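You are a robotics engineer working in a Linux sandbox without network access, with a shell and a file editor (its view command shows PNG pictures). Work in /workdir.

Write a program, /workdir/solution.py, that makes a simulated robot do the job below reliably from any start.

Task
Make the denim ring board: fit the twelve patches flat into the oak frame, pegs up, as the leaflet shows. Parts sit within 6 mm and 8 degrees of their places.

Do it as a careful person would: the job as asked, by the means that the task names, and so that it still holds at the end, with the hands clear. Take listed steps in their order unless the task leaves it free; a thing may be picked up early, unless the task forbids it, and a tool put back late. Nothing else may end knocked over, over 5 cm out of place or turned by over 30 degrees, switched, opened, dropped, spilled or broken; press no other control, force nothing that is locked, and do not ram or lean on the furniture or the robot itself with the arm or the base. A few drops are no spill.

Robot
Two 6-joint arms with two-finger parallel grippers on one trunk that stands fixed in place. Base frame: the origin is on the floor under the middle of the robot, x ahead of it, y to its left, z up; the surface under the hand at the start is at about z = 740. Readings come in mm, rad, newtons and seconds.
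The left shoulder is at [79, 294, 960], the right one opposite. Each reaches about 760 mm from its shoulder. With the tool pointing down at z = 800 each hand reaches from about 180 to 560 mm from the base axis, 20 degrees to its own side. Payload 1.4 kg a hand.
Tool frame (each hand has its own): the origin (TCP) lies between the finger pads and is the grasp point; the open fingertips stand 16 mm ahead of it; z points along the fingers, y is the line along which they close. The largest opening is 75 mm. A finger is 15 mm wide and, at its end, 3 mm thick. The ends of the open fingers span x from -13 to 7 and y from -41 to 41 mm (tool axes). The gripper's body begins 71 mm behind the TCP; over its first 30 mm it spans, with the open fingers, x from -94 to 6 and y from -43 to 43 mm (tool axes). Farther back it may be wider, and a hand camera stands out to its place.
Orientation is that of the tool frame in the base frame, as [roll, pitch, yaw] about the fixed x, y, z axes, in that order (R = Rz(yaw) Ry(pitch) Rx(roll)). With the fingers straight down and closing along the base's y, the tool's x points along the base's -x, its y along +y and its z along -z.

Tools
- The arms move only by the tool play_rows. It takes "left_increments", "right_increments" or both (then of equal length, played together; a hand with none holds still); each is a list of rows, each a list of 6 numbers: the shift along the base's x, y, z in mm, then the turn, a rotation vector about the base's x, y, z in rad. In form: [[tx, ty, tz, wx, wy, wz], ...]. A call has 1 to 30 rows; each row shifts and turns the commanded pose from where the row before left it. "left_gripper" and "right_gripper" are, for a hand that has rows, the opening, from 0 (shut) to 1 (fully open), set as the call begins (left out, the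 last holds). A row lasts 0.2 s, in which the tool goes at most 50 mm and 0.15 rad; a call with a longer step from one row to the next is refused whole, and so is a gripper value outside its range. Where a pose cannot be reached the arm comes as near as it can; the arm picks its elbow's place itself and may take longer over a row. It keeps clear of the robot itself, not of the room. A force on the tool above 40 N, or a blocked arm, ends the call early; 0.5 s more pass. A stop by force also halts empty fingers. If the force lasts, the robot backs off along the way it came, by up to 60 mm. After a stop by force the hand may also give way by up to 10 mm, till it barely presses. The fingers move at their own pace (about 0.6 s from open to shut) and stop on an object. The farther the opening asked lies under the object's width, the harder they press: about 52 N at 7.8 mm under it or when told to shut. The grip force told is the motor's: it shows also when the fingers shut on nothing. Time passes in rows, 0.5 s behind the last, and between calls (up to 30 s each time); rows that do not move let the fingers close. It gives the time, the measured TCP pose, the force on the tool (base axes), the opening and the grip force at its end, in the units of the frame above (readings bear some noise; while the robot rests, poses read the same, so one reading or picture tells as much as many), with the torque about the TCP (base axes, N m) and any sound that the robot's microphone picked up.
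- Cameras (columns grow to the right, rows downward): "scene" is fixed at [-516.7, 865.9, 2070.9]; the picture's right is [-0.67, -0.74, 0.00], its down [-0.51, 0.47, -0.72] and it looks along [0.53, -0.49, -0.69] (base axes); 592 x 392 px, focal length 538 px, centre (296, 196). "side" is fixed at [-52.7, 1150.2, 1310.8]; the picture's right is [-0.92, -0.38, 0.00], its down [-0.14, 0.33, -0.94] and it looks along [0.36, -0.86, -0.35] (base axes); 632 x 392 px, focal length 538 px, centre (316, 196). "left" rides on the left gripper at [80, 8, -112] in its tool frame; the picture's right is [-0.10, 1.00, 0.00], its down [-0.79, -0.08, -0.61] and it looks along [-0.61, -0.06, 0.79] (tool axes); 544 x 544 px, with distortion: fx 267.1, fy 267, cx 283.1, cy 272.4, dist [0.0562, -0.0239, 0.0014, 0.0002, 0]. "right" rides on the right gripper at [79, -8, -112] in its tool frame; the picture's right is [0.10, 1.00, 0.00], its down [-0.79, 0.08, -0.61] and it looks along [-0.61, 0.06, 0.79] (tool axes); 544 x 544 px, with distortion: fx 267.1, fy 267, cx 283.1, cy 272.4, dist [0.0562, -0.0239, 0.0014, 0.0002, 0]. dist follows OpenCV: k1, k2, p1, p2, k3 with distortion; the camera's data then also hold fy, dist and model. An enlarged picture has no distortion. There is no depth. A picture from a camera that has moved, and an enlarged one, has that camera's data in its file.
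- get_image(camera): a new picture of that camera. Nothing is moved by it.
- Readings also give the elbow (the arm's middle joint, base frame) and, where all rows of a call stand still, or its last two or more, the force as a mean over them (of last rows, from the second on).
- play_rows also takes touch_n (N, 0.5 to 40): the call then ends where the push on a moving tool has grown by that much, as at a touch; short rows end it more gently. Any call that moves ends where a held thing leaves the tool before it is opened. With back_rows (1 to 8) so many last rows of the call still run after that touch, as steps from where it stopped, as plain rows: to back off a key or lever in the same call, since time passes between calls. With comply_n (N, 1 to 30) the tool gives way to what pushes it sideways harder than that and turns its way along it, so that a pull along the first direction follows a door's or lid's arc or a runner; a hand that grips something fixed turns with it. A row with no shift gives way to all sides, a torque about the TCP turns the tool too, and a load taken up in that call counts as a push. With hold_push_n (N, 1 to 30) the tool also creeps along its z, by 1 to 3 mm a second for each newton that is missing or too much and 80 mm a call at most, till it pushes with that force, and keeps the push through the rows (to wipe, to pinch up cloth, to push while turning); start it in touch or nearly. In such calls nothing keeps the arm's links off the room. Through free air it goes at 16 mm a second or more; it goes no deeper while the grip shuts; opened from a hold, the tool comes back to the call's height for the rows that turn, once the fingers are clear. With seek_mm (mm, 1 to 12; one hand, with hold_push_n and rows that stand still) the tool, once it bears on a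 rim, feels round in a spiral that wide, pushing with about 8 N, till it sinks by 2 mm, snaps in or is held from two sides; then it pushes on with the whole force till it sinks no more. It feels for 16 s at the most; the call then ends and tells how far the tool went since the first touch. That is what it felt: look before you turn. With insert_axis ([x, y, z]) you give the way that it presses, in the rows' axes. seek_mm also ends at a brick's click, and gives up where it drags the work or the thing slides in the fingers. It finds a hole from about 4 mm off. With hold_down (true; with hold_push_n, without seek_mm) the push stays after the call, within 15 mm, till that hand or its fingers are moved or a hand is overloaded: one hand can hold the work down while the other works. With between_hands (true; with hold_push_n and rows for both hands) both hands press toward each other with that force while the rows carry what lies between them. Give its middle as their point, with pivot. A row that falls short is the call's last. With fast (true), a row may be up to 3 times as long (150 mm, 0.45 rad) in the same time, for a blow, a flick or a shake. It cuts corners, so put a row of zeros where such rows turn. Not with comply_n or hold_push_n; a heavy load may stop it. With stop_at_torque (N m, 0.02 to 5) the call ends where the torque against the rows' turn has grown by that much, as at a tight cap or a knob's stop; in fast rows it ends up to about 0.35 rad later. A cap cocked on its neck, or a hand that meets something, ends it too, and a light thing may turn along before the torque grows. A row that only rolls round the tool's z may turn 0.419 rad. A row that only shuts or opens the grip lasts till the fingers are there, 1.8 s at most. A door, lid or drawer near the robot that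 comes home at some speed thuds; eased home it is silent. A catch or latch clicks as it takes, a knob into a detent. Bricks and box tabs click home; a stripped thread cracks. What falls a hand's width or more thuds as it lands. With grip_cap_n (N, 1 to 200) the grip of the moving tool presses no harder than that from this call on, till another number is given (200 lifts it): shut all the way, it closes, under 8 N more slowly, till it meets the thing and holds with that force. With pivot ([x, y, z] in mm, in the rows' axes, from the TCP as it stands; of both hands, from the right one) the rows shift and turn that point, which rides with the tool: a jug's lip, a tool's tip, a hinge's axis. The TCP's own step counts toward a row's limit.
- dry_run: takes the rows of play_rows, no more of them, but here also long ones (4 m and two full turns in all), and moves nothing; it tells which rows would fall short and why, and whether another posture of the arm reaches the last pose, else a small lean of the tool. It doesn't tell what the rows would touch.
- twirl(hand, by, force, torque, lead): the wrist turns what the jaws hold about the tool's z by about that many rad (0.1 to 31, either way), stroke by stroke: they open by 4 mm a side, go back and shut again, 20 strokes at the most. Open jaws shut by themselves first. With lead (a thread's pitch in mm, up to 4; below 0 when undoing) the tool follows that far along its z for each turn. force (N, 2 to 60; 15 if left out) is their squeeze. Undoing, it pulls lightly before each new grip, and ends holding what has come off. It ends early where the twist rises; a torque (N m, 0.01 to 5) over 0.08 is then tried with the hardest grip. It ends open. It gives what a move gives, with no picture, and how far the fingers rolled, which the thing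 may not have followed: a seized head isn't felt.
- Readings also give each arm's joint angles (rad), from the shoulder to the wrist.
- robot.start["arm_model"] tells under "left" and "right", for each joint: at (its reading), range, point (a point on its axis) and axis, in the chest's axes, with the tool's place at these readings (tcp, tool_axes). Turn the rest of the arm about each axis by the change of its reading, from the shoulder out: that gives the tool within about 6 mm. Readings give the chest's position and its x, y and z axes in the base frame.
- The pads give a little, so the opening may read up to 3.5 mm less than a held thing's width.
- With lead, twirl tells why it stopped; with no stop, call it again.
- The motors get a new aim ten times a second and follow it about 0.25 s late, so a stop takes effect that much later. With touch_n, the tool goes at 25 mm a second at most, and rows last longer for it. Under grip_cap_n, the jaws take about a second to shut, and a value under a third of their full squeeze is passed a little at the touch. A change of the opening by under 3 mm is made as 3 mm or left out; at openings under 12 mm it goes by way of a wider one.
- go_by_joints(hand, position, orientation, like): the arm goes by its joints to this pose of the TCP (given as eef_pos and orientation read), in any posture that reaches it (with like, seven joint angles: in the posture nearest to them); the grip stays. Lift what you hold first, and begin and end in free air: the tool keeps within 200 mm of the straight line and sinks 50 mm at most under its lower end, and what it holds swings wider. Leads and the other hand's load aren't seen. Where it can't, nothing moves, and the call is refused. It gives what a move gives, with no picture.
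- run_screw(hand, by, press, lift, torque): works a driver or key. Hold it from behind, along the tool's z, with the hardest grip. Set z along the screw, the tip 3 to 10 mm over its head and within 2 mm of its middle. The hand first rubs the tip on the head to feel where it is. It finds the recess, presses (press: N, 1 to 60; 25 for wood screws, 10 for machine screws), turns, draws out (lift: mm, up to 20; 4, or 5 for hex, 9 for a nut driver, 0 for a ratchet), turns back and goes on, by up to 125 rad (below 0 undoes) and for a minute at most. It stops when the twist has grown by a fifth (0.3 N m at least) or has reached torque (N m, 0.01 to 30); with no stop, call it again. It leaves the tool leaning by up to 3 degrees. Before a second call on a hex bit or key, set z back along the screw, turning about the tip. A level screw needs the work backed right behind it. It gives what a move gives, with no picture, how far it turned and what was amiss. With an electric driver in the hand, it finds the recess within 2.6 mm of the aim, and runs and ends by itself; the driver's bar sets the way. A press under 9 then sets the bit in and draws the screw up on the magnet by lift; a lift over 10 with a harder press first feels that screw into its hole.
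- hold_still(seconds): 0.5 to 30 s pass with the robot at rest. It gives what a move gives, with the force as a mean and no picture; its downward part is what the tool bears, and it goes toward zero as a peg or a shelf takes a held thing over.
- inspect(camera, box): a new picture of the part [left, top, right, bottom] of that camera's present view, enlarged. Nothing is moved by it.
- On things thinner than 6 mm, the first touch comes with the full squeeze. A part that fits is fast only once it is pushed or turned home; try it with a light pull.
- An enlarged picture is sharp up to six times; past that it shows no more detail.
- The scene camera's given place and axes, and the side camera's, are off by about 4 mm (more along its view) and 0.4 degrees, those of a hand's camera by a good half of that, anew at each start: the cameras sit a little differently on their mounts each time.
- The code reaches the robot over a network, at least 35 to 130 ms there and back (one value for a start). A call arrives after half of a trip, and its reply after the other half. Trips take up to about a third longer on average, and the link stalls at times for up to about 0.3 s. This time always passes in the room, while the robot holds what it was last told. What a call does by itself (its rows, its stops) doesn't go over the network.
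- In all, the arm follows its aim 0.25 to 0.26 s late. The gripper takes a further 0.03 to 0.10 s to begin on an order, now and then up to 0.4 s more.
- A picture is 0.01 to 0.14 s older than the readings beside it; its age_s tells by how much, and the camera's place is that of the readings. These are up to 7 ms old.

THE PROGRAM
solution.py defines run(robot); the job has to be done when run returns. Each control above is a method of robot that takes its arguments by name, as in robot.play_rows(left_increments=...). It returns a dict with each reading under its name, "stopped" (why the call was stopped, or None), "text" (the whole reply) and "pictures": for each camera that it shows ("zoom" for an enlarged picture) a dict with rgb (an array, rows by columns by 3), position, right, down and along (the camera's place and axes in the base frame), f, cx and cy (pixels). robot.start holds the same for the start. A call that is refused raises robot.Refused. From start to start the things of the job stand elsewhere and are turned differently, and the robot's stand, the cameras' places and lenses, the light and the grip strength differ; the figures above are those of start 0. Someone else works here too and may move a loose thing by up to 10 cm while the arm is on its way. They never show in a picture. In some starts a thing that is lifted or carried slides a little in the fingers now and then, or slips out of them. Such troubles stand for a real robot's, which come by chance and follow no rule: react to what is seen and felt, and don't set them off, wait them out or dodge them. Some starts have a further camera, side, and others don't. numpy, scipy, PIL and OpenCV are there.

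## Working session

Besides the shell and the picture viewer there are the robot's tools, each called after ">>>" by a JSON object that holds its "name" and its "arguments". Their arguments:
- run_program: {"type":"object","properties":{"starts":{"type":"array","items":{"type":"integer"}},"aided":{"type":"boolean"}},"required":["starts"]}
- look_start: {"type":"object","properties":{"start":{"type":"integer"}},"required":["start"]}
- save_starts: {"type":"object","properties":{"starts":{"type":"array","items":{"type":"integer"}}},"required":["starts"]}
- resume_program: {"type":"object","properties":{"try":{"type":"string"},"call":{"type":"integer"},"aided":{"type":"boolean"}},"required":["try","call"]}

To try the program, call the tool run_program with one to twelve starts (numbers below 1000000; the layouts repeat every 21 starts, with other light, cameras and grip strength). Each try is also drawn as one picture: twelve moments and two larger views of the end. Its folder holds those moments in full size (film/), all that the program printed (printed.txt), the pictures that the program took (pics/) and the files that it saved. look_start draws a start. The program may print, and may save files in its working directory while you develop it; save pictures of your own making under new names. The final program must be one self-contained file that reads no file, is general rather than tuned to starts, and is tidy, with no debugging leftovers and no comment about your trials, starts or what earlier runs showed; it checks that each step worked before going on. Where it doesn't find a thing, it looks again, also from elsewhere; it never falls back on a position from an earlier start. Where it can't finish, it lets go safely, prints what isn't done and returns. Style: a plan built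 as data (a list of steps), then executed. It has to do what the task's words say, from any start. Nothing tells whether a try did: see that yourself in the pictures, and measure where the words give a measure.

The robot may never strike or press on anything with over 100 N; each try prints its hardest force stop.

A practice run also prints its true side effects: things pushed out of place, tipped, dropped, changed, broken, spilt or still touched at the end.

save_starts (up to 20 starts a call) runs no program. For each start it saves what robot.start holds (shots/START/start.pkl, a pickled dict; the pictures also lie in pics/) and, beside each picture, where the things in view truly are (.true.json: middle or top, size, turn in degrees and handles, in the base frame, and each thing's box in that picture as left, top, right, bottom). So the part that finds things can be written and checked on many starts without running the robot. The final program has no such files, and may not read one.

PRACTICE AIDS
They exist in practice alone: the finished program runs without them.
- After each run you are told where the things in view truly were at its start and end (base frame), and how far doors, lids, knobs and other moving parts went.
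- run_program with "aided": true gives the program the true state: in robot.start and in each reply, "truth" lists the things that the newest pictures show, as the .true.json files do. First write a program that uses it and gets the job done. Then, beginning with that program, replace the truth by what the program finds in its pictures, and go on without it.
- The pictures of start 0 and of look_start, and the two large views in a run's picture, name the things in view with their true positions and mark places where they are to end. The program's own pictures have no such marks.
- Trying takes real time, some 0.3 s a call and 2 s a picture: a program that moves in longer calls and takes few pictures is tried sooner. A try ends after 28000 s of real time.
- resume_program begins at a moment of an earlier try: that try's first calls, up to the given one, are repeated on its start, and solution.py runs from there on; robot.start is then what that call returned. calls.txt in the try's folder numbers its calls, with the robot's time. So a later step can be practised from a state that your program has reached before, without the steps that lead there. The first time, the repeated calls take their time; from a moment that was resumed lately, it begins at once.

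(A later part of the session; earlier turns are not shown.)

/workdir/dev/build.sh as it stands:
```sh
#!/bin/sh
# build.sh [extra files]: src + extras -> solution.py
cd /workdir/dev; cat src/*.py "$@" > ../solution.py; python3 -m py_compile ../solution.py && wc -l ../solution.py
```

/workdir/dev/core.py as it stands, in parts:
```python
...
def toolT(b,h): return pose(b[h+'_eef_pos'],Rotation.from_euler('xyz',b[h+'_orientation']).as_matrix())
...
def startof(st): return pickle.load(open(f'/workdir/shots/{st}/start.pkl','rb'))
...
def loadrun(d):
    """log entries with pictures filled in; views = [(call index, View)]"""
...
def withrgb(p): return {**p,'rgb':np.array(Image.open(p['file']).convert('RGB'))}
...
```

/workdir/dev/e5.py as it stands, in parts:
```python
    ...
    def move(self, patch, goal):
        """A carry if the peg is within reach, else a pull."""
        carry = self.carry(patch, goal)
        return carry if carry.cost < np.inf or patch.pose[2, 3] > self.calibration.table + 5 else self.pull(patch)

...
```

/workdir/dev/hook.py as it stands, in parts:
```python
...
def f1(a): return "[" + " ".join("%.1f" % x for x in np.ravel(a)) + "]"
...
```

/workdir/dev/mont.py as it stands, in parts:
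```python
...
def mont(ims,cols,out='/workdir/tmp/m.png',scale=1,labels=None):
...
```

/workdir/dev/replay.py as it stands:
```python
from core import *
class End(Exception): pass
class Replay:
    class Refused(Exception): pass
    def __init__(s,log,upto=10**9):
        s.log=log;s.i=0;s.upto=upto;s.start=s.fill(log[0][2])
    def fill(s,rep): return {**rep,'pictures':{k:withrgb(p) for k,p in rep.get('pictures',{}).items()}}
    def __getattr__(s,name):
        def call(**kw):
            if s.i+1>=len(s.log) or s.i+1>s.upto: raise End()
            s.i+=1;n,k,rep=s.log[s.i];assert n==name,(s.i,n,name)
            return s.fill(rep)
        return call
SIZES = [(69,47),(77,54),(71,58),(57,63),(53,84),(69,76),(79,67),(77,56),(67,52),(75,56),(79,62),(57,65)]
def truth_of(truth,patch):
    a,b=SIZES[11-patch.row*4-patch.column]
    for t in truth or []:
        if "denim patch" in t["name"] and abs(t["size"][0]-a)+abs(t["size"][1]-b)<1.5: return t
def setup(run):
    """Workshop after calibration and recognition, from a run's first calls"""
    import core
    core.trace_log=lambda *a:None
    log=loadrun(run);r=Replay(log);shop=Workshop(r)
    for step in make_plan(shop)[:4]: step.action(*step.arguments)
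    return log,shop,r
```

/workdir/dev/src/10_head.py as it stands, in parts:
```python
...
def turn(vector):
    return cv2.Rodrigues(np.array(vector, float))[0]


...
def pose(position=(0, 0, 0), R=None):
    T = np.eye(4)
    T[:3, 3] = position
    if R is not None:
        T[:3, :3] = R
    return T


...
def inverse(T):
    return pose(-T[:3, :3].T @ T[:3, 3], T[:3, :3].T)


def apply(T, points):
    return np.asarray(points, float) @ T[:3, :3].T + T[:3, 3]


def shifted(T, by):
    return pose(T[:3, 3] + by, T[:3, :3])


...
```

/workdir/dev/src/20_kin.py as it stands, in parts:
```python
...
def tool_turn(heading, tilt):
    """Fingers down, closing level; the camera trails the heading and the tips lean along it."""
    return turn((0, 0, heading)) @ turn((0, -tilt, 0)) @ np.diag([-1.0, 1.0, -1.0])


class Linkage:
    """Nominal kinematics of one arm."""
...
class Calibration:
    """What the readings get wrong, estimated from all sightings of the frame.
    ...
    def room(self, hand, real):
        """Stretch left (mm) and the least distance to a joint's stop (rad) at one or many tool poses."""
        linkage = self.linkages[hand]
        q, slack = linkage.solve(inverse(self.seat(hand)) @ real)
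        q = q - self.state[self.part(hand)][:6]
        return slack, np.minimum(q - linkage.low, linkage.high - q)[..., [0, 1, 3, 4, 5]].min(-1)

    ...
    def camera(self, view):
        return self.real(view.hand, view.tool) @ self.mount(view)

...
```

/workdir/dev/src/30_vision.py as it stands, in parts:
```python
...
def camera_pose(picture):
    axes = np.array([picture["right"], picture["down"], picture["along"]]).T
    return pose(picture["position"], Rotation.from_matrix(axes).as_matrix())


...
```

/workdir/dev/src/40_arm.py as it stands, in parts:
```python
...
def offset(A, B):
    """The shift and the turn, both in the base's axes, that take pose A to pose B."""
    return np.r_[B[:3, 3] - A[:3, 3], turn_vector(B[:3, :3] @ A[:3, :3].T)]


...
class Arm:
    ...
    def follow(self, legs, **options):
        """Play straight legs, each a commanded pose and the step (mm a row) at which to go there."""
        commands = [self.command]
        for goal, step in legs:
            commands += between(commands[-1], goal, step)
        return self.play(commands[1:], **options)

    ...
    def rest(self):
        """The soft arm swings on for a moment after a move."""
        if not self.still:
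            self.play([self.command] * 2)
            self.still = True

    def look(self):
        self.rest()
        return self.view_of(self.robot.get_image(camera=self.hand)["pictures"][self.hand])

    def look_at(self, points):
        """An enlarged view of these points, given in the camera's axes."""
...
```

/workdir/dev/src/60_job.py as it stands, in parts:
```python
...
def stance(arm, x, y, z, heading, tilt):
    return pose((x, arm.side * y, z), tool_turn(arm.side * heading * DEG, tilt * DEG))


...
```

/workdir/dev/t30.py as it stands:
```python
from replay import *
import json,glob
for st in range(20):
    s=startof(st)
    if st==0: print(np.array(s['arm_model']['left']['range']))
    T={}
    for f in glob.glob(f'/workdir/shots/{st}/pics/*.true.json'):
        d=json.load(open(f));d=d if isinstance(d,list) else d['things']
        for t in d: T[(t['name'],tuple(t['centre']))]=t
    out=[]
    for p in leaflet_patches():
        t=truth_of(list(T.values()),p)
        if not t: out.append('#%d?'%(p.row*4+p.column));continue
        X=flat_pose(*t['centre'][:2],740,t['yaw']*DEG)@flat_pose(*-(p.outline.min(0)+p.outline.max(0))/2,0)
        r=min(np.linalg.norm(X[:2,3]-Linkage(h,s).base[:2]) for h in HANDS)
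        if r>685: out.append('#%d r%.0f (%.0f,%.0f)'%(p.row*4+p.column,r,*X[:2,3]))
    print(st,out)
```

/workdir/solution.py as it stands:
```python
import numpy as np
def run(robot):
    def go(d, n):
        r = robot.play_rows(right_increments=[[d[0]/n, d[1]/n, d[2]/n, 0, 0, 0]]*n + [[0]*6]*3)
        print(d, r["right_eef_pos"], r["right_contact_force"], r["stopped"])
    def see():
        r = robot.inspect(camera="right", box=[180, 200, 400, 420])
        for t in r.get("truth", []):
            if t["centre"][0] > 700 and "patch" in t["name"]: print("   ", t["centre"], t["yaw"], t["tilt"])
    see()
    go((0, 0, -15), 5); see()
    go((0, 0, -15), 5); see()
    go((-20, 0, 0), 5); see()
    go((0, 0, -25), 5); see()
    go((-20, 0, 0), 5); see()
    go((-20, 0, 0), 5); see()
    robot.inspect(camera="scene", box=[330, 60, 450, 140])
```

>>> {"name": "resume_program", "arguments": {"try": "015_start2", "call": 94, "aided": true}}

```text
start 2: the program ran to its end; ended at 130 s after 14 calls; force stops 0; side effects: none; picture: runs/016_start2/film.png
truly, at the start (base frame, mm): dark denim patch middle [412.0, -149.0, 758.0], turned 65.0 degrees; pale denim patch middle [574.0, 484.0, 758.0], turned -70.0 degrees; grey denim patch middle [639.0, -333.0, 758.0], turned -115.0 degrees; cream denim patch middle [364.0, 345.0, 758.0], turned 30.0 degrees; grey denim patch middle [678.0, 428.0, 758.0], turned -91.0 degrees; cream denim patch middle [297.0, -306.0, 758.0], turned -172.0 degrees; dark denim patch middle [570.0, 275.0, 758.0], turned -169.0 degrees; pale denim patch middle [294.0, 61.0, 758.0], turned 118.0 degrees; pale denim patch middle [798.0, -245.0, 758.0], turned 96.0 degrees; dark denim patch middle [553.0, 378.0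, 758.0], turned 48.0 degrees; cream denim patch middle [634.0, -188.0, 758.0], turned -109.0 degrees; grey denim patch middle [382.0, 449.0, 758.0], turned -84.0 degrees; oak frame middle [510.0, 80.0, 749.0], turned -90.0 degrees
truly, at the end (base frame, mm): dark denim patch middle [412.0, -149.0, 758.0], turned 65.0 degrees; pale denim patch middle [574.0, 484.0, 758.0], turned -70.0 degrees; grey denim patch middle [639.0, -333.0, 758.0], turned -115.0 degrees; cream denim patch middle [364.0, 345.0, 758.0], turned 30.0 degrees; grey denim patch middle [678.0, 428.0, 758.0], turned -91.0 degrees; cream denim patch middle [297.0, -306.0, 758.0], turned -172.0 degrees; dark denim patch middle [570.0, 275.0, 758.0], turned -169.0 degrees; pale denim patch middle [294.0, 61.0, 758.0], turned 118.0 degrees; pale denim patch middle [797.0, -245.0, 759.0], turned 96.0 degrees; dark denim patch middle [553.0, 378.0, 758.0], turned 48.0 degrees; cream denim patch middle [322.0, -66.0, 759.0], turned -100.0 degrees; grey denim patch middle [382.0, 449.0, 758.0], turned -84.0 degrees; leaflet middle [810.0, 61.0, 873.0], turned -90.0 degrees; oak frame middle [510.0, 80.0, 749.0], turned -90.0 degrees; red square mop pad middle [480.0, 695.0, 753.0], turned -100.0 degrees
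    [798.0, -245.0, 758.0] 96.0 0
(0, 0, -15) [771.7, -247.8, 765.0] [-3.1, -1.0, 1.8] None
    [798.0, -245.0, 759.0] 96.0 0
(0, 0, -15) [776.6, -247.2, 763.8] [-4.1, -0.3, 3.8] None
    [800.0, -245.0, 759.0] 95.0 0
(-20, 0, 0) [760.9, -247.1, 763.6] [4.5, 0.3, -0.8] None
    [799.0, -245.0, 759.0] 95.0 0
(0, 0, -25) [768.5, -245.7, 761.6] [-3.8, -1.4, 5.0] None
    [799.0, -245.0, 759.0] 95.0 0
(-20, 0, 0) [748.4, -248.6, 753.5] [3.9, -0.7, 2.0] None
    [797.0, -245.0, 759.0] 96.0 0
(-20, 0, 0) [730.1, -250.4, 753.1] [5.2, 0.3, 2.6] None
    [797.0, -245.0, 759.0] 96.0 0
```

```bash
cd /workdir/dev && ls ../runs/016_start2/pics; cat mont.py; python3 - <<'E'
from mont import mont
import glob,numpy as np
from PIL import Image
fs=sorted(glob.glob('/workdir/runs/016_start2/pics/*zoom*.png'))
print(fs)
mont([np.array(Image.open(f).convert('RGB').resize((500,500))) for f in fs],4,scale=.9,labels=[f.split('/')[-1] for f in fs])
E
```

```text
114_zoom.json
114_zoom.png
117_zoom.json
117_zoom.png
119_zoom.json
119_zoom.png
121_zoom.json
121_zoom.png
124_zoom.json
124_zoom.png
126_zoom.json
126_zoom.png
128_zoom.json
128_zoom.png
129_zoom.json
129_zoom.png
import sys,pickle,numpy as np,cv2
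from PIL import Image
def load(f):
    if f.endswith('.pkl'):
        d=pickle.load(open(f,'rb')); return list(d['pictures'].values())[0]['rgb']
    return np.array(Image.open(f).convert('RGB'))
def mont(ims,cols,out='/workdir/tmp/m.png',scale=1,labels=None):
    ims=[cv2.resize(i,None,fx=scale,fy=scale,interpolation=cv2.INTER_AREA if scale<1 else cv2.INTER_CUBIC) for i in ims]
    H=max(i.shape[0] for i in ims); W=max(i.shape[1] for i in ims); R=-(-len(ims)//cols)
    M=np.zeros((R*H,cols*W,3),np.uint8)
    for k,im in enumerate(ims):
        im=im.copy()
        if labels: cv2.putText(im,labels[k],(4,16),0,.5,(255,0,0),1)
        M[(k//cols)*H:(k//cols)*H+im.shape[0],(k%cols)*W:(k%cols)*W+im.shape[1]]=im
    Image.fromarray(M).save(out)
if __name__=='__main__':
    cols=int(sys.argv[1]); sc=float(sys.argv[2]); fs=sys.argv[3:]
    mont([load(f) for f in fs],cols,scale=sc,labels=[f.split('/')[-1][:-4] for f in fs])
['/workdir/runs/016_start2/pics/114_zoom.png', '/workdir/runs/016_start2/pics/117_zoom.png', '/workdir/runs/016_start2/pics/119_zoom.png', '/workdir/runs/016_start2/pics/121_zoom.png', '/workdir/runs/016_start2/pics/124_zoom.png', '/workdir/runs/016_start2/pics/126_zoom.png', '/workdir/runs/016_start2/pics/128_zoom.png', '/workdir/runs/016_start2/pics/129_zoom.png']
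```

View /workdir/tmp/m.png

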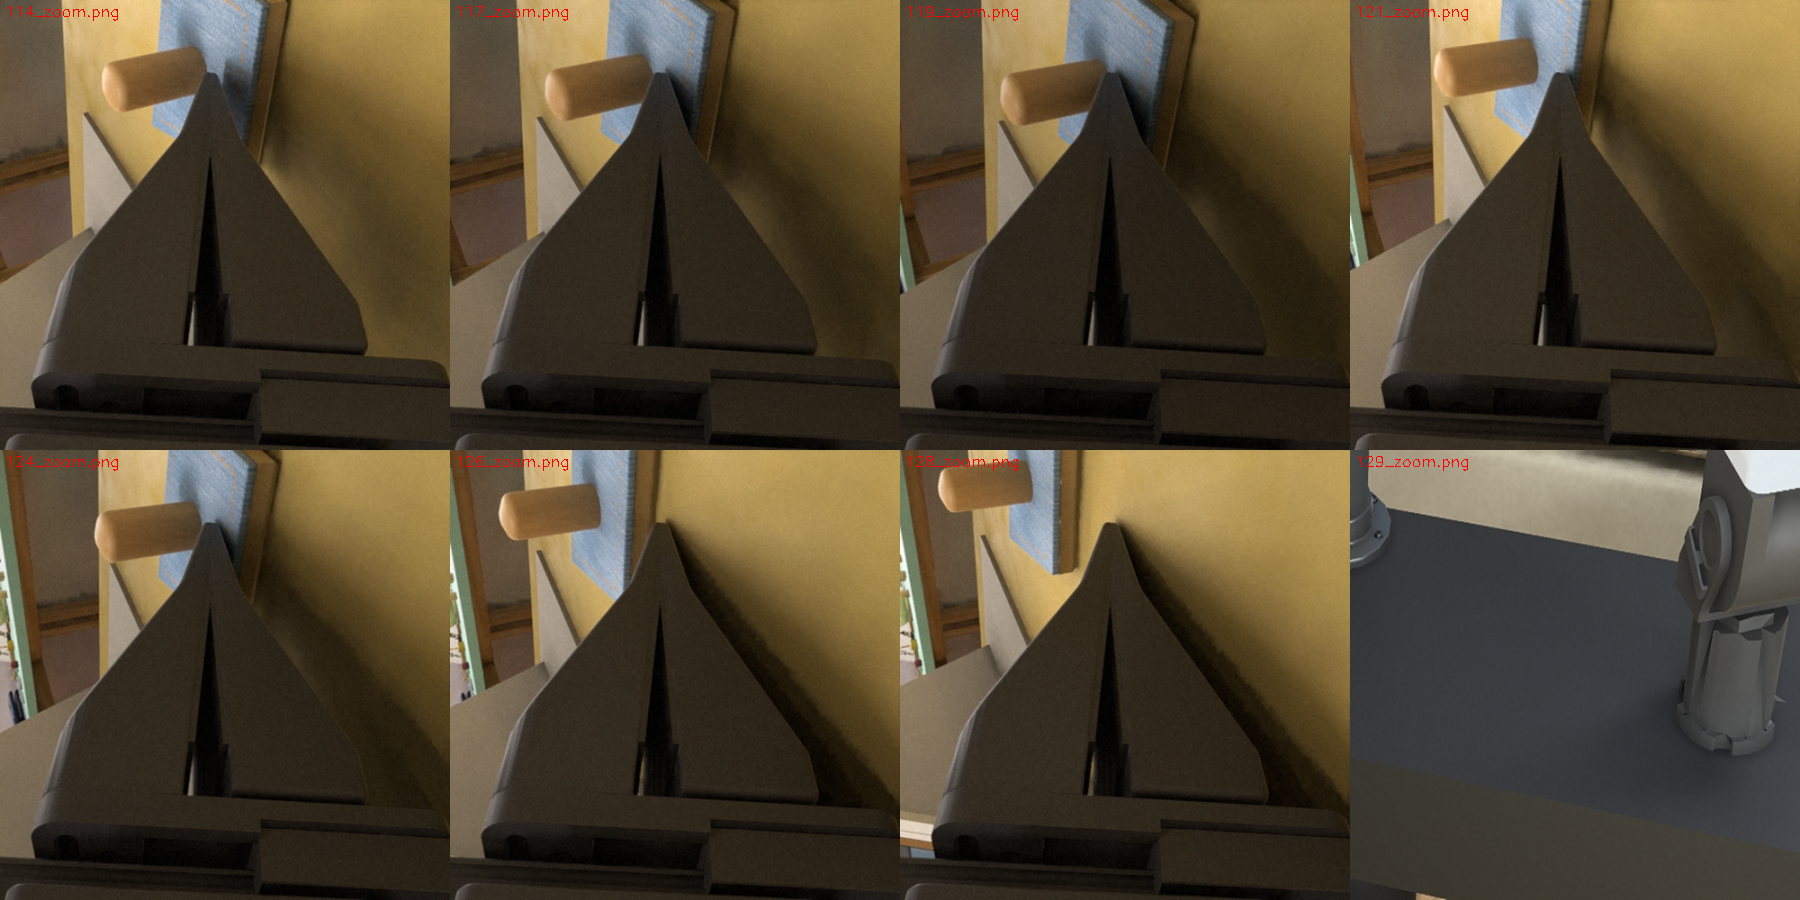

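```bash
cd /workdir/dev && cat > exp_cam.py <<'E'
_make_plan = make_plan
def make_plan(shop):
    plan = _make_plan(shop)[:4]
    def probe():
        arm = shop.use("right"); other = shop.arms["left"]
        # look at the right hand from the left camera
        arm.move(pose((520, -60, 930), tool_turn(30 * DEG, 60 * DEG)), opening=38)
        c = apply(arm.pose, CAMERA_POINT)
        R = tool_turn(-60 * DEG, 50 * DEG)
        other.move(pose(c - R @ (CAMERA_POINT + 300 * np.array([-0.3, 0, 0.954])), R))
        other.look(); other.look_at(apply(inverse(shop.calibration.camera(other.sighting)), c + 60 * np.r_[np.eye(3), -np.eye(3)]))
        print("tool", arm.pose, "cam", shop.calibration.camera(other.sighting))
        other.move(stance(other, *PARKED))
        # lower the camera on the bare table
        for tilt, roll in ((70, 0),):
            T = pose((560, -245, 830), tool_turn(0, tilt * DEG) @ turn((0, 0, roll * DEG)))
            arm.move(T)
            for k in range(18):
                arm.follow([(shifted(arm.command, -4 * UP), 2)]); arm.rest()
                print(k, f1(arm.command[:3, 3]), f1(arm.pose[:3, 3]), "cam", f1(apply(arm.pose, CAMERA_POINT)), f1(shop.calibration.camera(arm.sighting)[:3, 3]), f1(offset(arm.command, arm.read)[3:] / DEG), TAP.last["right_contact_force"])
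            arm.move(T)
    return plan + [Step("probe", probe, ())]
E
./build.sh exp_cam.py hook.py
```

```text
1604 ../solution.py
```

>>> {"name": "run_program", "arguments": {"starts": [2], "aided": true}}

```text
start 2: the program ran to its end; ended at 135 s after 119 calls; force stops 1, the hardest at 41 N; side effects: none; picture: runs/017_start2/film.png
truly, at the start (base frame, mm): dark denim patch middle [412.0, -149.0, 758.0], turned 65.0 degrees; pale denim patch middle [574.0, 484.0, 758.0], turned -70.0 degrees; grey denim patch middle [639.0, -333.0, 758.0], turned -115.0 degrees; cream denim patch middle [364.0, 345.0, 758.0], turned 30.0 degrees; grey denim patch middle [678.0, 428.0, 758.0], turned -91.0 degrees; cream denim patch middle [297.0, -306.0, 758.0], turned -172.0 degrees; dark denim patch middle [570.0, 275.0, 758.0], turned -169.0 degrees; pale denim patch middle [294.0, 61.0, 758.0], turned 118.0 degrees; pale denim patch middle [798.0, -245.0, 758.0], turned 96.0 degrees; dark denim patch middle [553.0, 378.0, 758.0], turned 48.0 degrees; cream denim patch middle [634.0, -188.0, 758.0], turned -109.0 degrees; grey denim patch middle [382.0, 449.0, 758.0], turned -84.0 degrees; oak frame middle [510.0, 80.0, 749.0], turned -90.0 degrees
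truly, at the end (base frame, mm): dark denim patch middle [412.0, -149.0, 758.0], turned 65.0 degrees; pale denim patch middle [574.0, 484.0, 758.0], turned -70.0 degrees; grey denim patch middle [639.0, -333.0, 758.0], turned -115.0 degrees; cream denim patch middle [364.0, 345.0, 758.0], turned 30.0 degrees; grey denim patch middle [678.0, 428.0, 758.0], turned -91.0 degrees; cream denim patch middle [297.0, -306.0, 758.0], turned -172.0 degrees; dark denim patch middle [570.0, 275.0, 758.0], turned -169.0 degrees; pale denim patch middle [294.0, 61.0, 758.0], turned 118.0 degrees; pale denim patch middle [798.0, -245.0, 758.0], turned 96.0 degrees; dark denim patch middle [553.0, 378.0, 758.0], turned 48.0 degrees; cream denim patch middle [634.0, -188.0, 758.0], turned -109.0 degrees; grey denim patch middle [382.0, 449.0, 758.0], turned -84.0 degrees
 [ -0.86  -0.    -0.51 929.32]
 [  0.     0.     0.     1.  ]] cam [[   0.89   -0.04    0.46  268.36]
 [   0.45   -0.07   -0.89  117.18]
 [   0.07    1.     -0.05 1029.44]
 [   0.      0.      0.      1.  ]]
0 [558.6 -248.4 827.9] [562.3 -240.7 828.2] cam [429.7 -242.0 791.3] [432.5 -248.4 793.3] [-0.0 0.0 0.6] [0.5, -0.1, 1.6]
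1 [558.6 -248.4 823.9] [562.3 -242.1 824.4] cam [429.7 -242.9 787.5] [432.4 -249.3 789.5] [-0.1 -0.0 0.3] [-0.6, 1.0, 1.5]
2 [558.6 -248.4 819.9] [562.1 -242.3 821.0] cam [429.6 -243.1 783.9] [432.3 -249.5 785.9] [-0.1 -0.1 0.3] [-0.6, 0.3, 0.9]
3 [558.6 -248.4 815.9] [561.8 -242.1 817.2] cam [429.3 -242.9 780.0] [432.1 -249.2 782.0] [-0.1 -0.1 0.3] [-1.1, 1.1, 0.2]
4 [558.6 -248.4 811.9] [561.1 -242.4 811.3] cam [428.4 -242.9 774.5] [431.2 -249.3 776.5] [-0.1 0.1 0.2] [-1.5, -0.1, 1.6]
5 [558.6 -248.4 807.9] [560.5 -242.4 807.2] cam [427.7 -243.4 771.0] [430.5 -249.7 772.9] [-0.1 0.3 0.4] [0.3, -0.6, 1.8]
6 [558.6 -248.4 803.9] [560.0 -243.0 802.7] cam [427.2 -243.7 766.5] [430.0 -250.0 768.5] [-0.1 0.3 0.3] [-0.5, 0.7, 0.9]
7 [558.6 -248.4 799.9] [559.5 -243.5 798.7] cam [426.7 -244.2 762.8] [429.4 -250.5 764.7] [-0.1 0.4 0.3] [-1.3, -0.2, 1.7]
8 [558.6 -248.4 795.9] [560.3 -243.3 795.2] cam [427.5 -244.0 758.9] [430.2 -250.4 760.9] [-0.1 0.3 0.3] [-1.3, -0.3, 1.9]
9 [558.6 -248.4 791.9] [560.4 -243.3 794.5] cam [427.7 -244.0 758.0] [430.4 -250.4 759.9] [-0.1 0.2 0.3] [-4.2, 0.2, 7.0]
10 [558.6 -248.4 787.9] [560.4 -243.1 794.3] cam [427.7 -243.8 757.8] [430.4 -250.2 759.7] [-0.1 0.2 0.3] [-5.7, -0.4, 10.4]
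11 [558.6 -248.4 783.9] [560.4 -243.4 793.9] cam [427.7 -244.0 757.3] [430.4 -250.4 759.3] [-0.1 0.2 0.2] [-9.5, -1.7, 16.8]
12 [558.6 -248.4 779.9] [560.4 -243.1 793.6] cam [427.6 -243.8 757.3] [430.4 -250.1 759.3] [-0.2 0.3 0.2] [-10.2, -2.1, 20.8]
13 [558.6 -248.4 775.9] [560.1 -243.4 793.0] cam [427.3 -243.9 756.7] [430.1 -250.3 758.7] [-0.2 0.3 0.2] [-13.6, -1.6, 26.8]
14 [558.6 -248.4 771.9] [560.4 -243.2 792.7] cam [427.6 -244.0 756.4] [430.4 -250.3 758.4] [-0.2 0.3 0.3] [-17.1, -1.4, 31.9]
15 [558.8 -245.9 796.0] [560.5 -242.6 794.5] cam [427.6 -243.8 758.6] [430.4 -250.1 760.5] [0.0 -0.1 -0.1] [-0.5, -0.4, 2.6]
16 [558.8 -245.9 792.0] [560.5 -242.4 794.3] cam [427.6 -243.9 758.1] [430.4 -250.2 760.1] [0.0 -0.2 -0.0] [-3.2, -0.6, 7.1]
17 [558.8 -245.9 788.0] [560.5 -242.8 794.0] cam [427.6 -244.0 758.0] [430.4 -250.4 759.9] [-0.0 -0.1 -0.1] [-5.4, -0.3, 11.6]
All twelve patches lie flat at their places.
calls 119 cpu 4
```

```bash
cd /workdir/dev && python3 - <<'E'
from core import *
log=loadrun('017_start2')
c=[i for i,(n,k,r) in enumerate(log) if r.get('pictures')][-2:]
print(c)
mont([withrgb(list(log[i][2]['pictures'].values())[0])['rgb'] for i in c],2,scale=1.3)
E
```

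```text
[78, 79]
```

View /workdir/tmp/m.png

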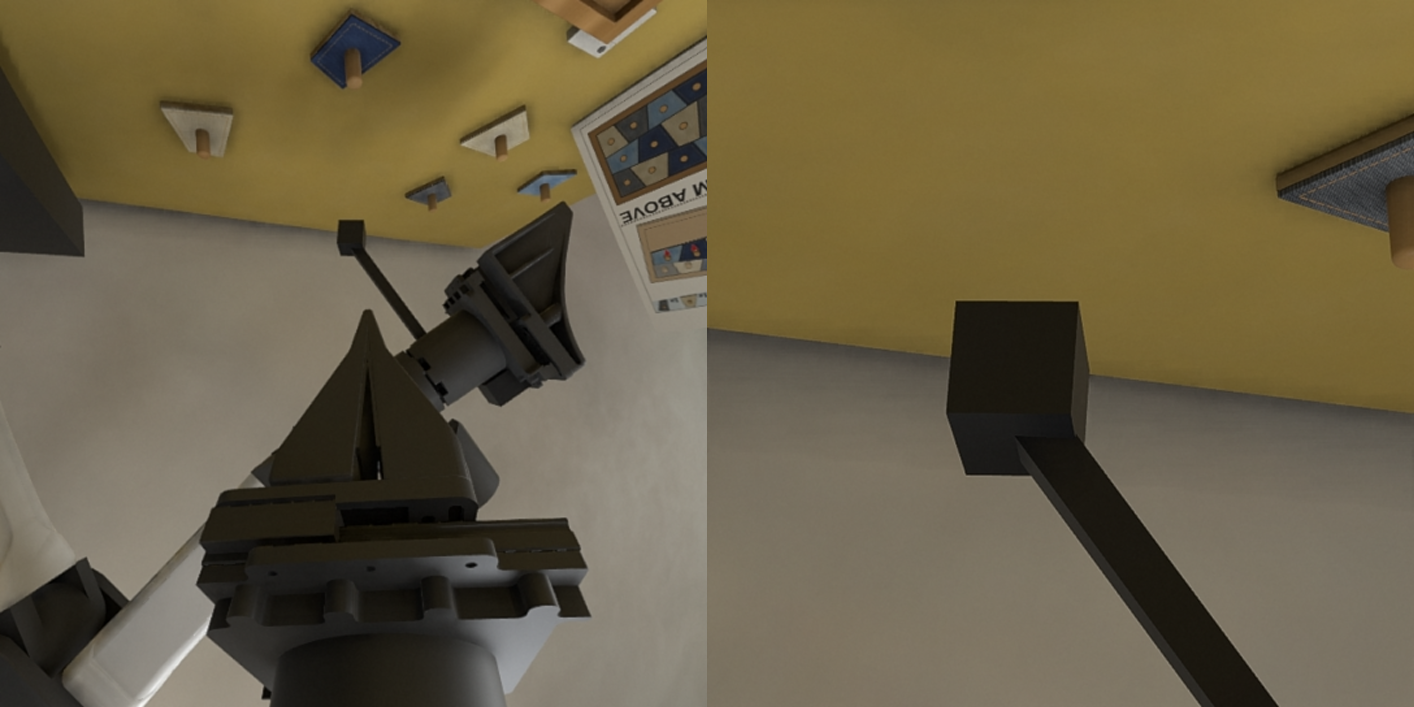

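```bash
cd /workdir/dev && cat edit.py && cat > t31.py <<'E'
from core import *
s=startof(2);L={h:Linkage(h,s) for h in HANDS};cal=Calibration(L)
for h in HANDS: print(h, inverse(toolT(s,h))@camera_pose(s['pictures'][h]))
M=inverse(toolT(s,'left'))@camera_pose(s['pictures']['left'])
box=apply(M,list(itertools.product((-12.5,12.5),(-12.5,12.5),(-25,0))))
print(box)
def g(heading,tilt,bank,h,d):
    R=turn((0,0,heading))@turn((bank,0,0))@tool_turn(0,tilt)
    return pose(h*UP-R@(-1.5,0,d),R)
print('probe',apply(pose((0,0,794.8),tool_turn(0,70*DEG)),box)[:,2].min())
for tilt,bank,h,d in [(52,0,30.3,7.5),(56,0,32,9.5),(58,0,32,10),(60,0,32,10),(62,0,33,10),(56,20,30,10),(60,20,31,10),(60,-20,31,10),(60,28,31,10),(60,-28,31,10),(60,35,30,10),(60,-35,30,10),(58,35,30,10),(58,-35,30,10),(58,40,30,10),(58,-40,30,10)]:
    best=max((cal.room('left',shifted(g(hd*DEG,tilt*DEG,bank*DEG,h,d),L['left'].base*(1,1,0)+(700,0,740)))[0],hd) for hd in range(-60,61,5))
    T=g(0,tilt*DEG,bank*DEG,h,d)
    fp=np.r_[FINGER_POINTS+(0,17,0),BODY_POINTS];fp=np.r_[fp,fp*(1,-1,1)]
    print(tilt,bank,'reach %.0f hd %d'%(700+best[0],best[1]),'cam %.1f'%apply(T,box)[:,2].min(),'fingers',np.sort(apply(T,fp)[:,2])[:4],apply(T,box.mean(0)))
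E
python3 t31.py; python3 t30.py | tail -25
```

```text
def sub(f,*pairs):
    s=open(f).read()
    for a,b in pairs:
        assert s.count(a)==1,(f,a,s.count(a));s=s.replace(a,b)
    open(f,'w').write(s)
def between(f,a,b,new):
    s=open(f).read();i=s.index(a);j=s.index(b,i) if b else len(s);open(f,'w').write(s[:i]+new+s[j:])
left [[  -0.1    -0.79   -0.61   79.5 ]
 [   1.     -0.08   -0.06    7.38]
 [   0.     -0.61    0.79 -112.36]
 [   0.      0.      0.      1.  ]]
right [[   0.09   -0.79   -0.61   79.19]
 [   1.      0.08    0.06   -8.64]
 [   0.     -0.61    0.79 -111.61]
 [   0.      0.      0.      1.  ]]
[[ 105.8    -2.58 -124.48]
 [  90.56   -4.1  -104.72]
 [  86.12   -4.5  -139.79]
 [  70.89   -6.02 -120.03]
 [ 103.35   22.3  -124.46]
 [  88.12   20.78 -104.7 ]
 [  83.68   20.38 -139.77]
 [  68.45   18.86 -120.  ]]
probe 737.9603431596314
52 0 reach 705 hd 0 cam 26.8 fingers [22.75 22.75 31.3  31.3 ] [-156.8     8.14   40.34]
56 0 reach 719 hd 0 cam 18.0 fingers [25.75 25.75 33.06 33.06] [-158.78    8.14   32.2 ]
58 0 reach 726 hd 0 cam 12.3 fingers [26.06 26.06 32.74 32.74] [-159.11    8.14   26.92]
60 0 reach 731 hd 0 cam 6.3 fingers [26.1  26.1  32.14 32.14] [-158.84    8.14   21.37]
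62 0 reach 736 hd 0 cam 1.4 fingers [27.15 27.15 32.54 32.54] [-158.37    8.14   16.84]
56 20 reach 729 hd -20 cam 16.2 fingers [17.21 22.71 26.56 31.57] [-159.19    7.48   33.23]
60 20 reach 738 hd -15 cam 6.0 fingers [18.28 22.58 28.04 32.64] [-158.84   11.28   23.8 ]
60 -20 reach 738 hd 15 cam 1.2 fingers [18.28 22.58 28.04 32.64] [-158.84    4.01   18.23]
60 28 reach 744 hd -25 cam 7.1 fingers [15.93 19.39 25.11 30.7 ] [-158.84   12.17   25.44]
60 -28 reach 744 hd 25 cam -0.3 fingers [15.93 19.39 25.11 30.7 ] [-158.84    2.2    17.8 ]
60 35 reach 750 hd -30 cam 7.5 fingers [13.12 15.77 21.64 25.03] [-158.84   12.76   25.96]
60 -35 reach 750 hd 30 cam -2.1 fingers [13.12 15.77 21.64 25.03] [-158.84    0.57   16.63]
58 35 reach 747 hd -30 cam 12.4 fingers [13.09 16.27 21.43 26.21] [-159.11    9.58   30.51]
58 -35 reach 747 hd 30 cam 2.7 fingers [13.09 16.27 21.43 26.21] [-159.11    3.75   21.17]
58 40 reach 751 hd -35 cam 13.2 fingers [11.95 14.5  19.75 22.84] [-159.11    9.5    31.34]
58 -40 reach 751 hd 35 cam 2.1 fingers [11.95 14.5  19.75 22.84] [-159.11    2.97   20.88]
 [ 0.    0.  ]
 [ 0.03  3.05]
 [-1.54  1.54]
 [ 0.03  3.11]
 [-2.06  2.06]]
0 ['#3 r717 (774,-367)']
1 ['#7 r696 (753,234)']
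2 ['#3 r740 (798,-248)']
3 []
4 []
5 ['#7 r700 (755,383)']
6 ['#3 r691 (751,-320)']
7 ['#7 r741 (793,189)']
8 []
9 []
10 []
11 []
12 []
13 ['#3 r732 (765,-498)', '#1 r701 (760,-338)']
14 []
15 ['#7 r730 (789,289)']
16 []
17 ['#3 r726 (786,-337)']
18 []
19 ['#3 r697 (756,-301)', '#7 r720 (779,318)']
```

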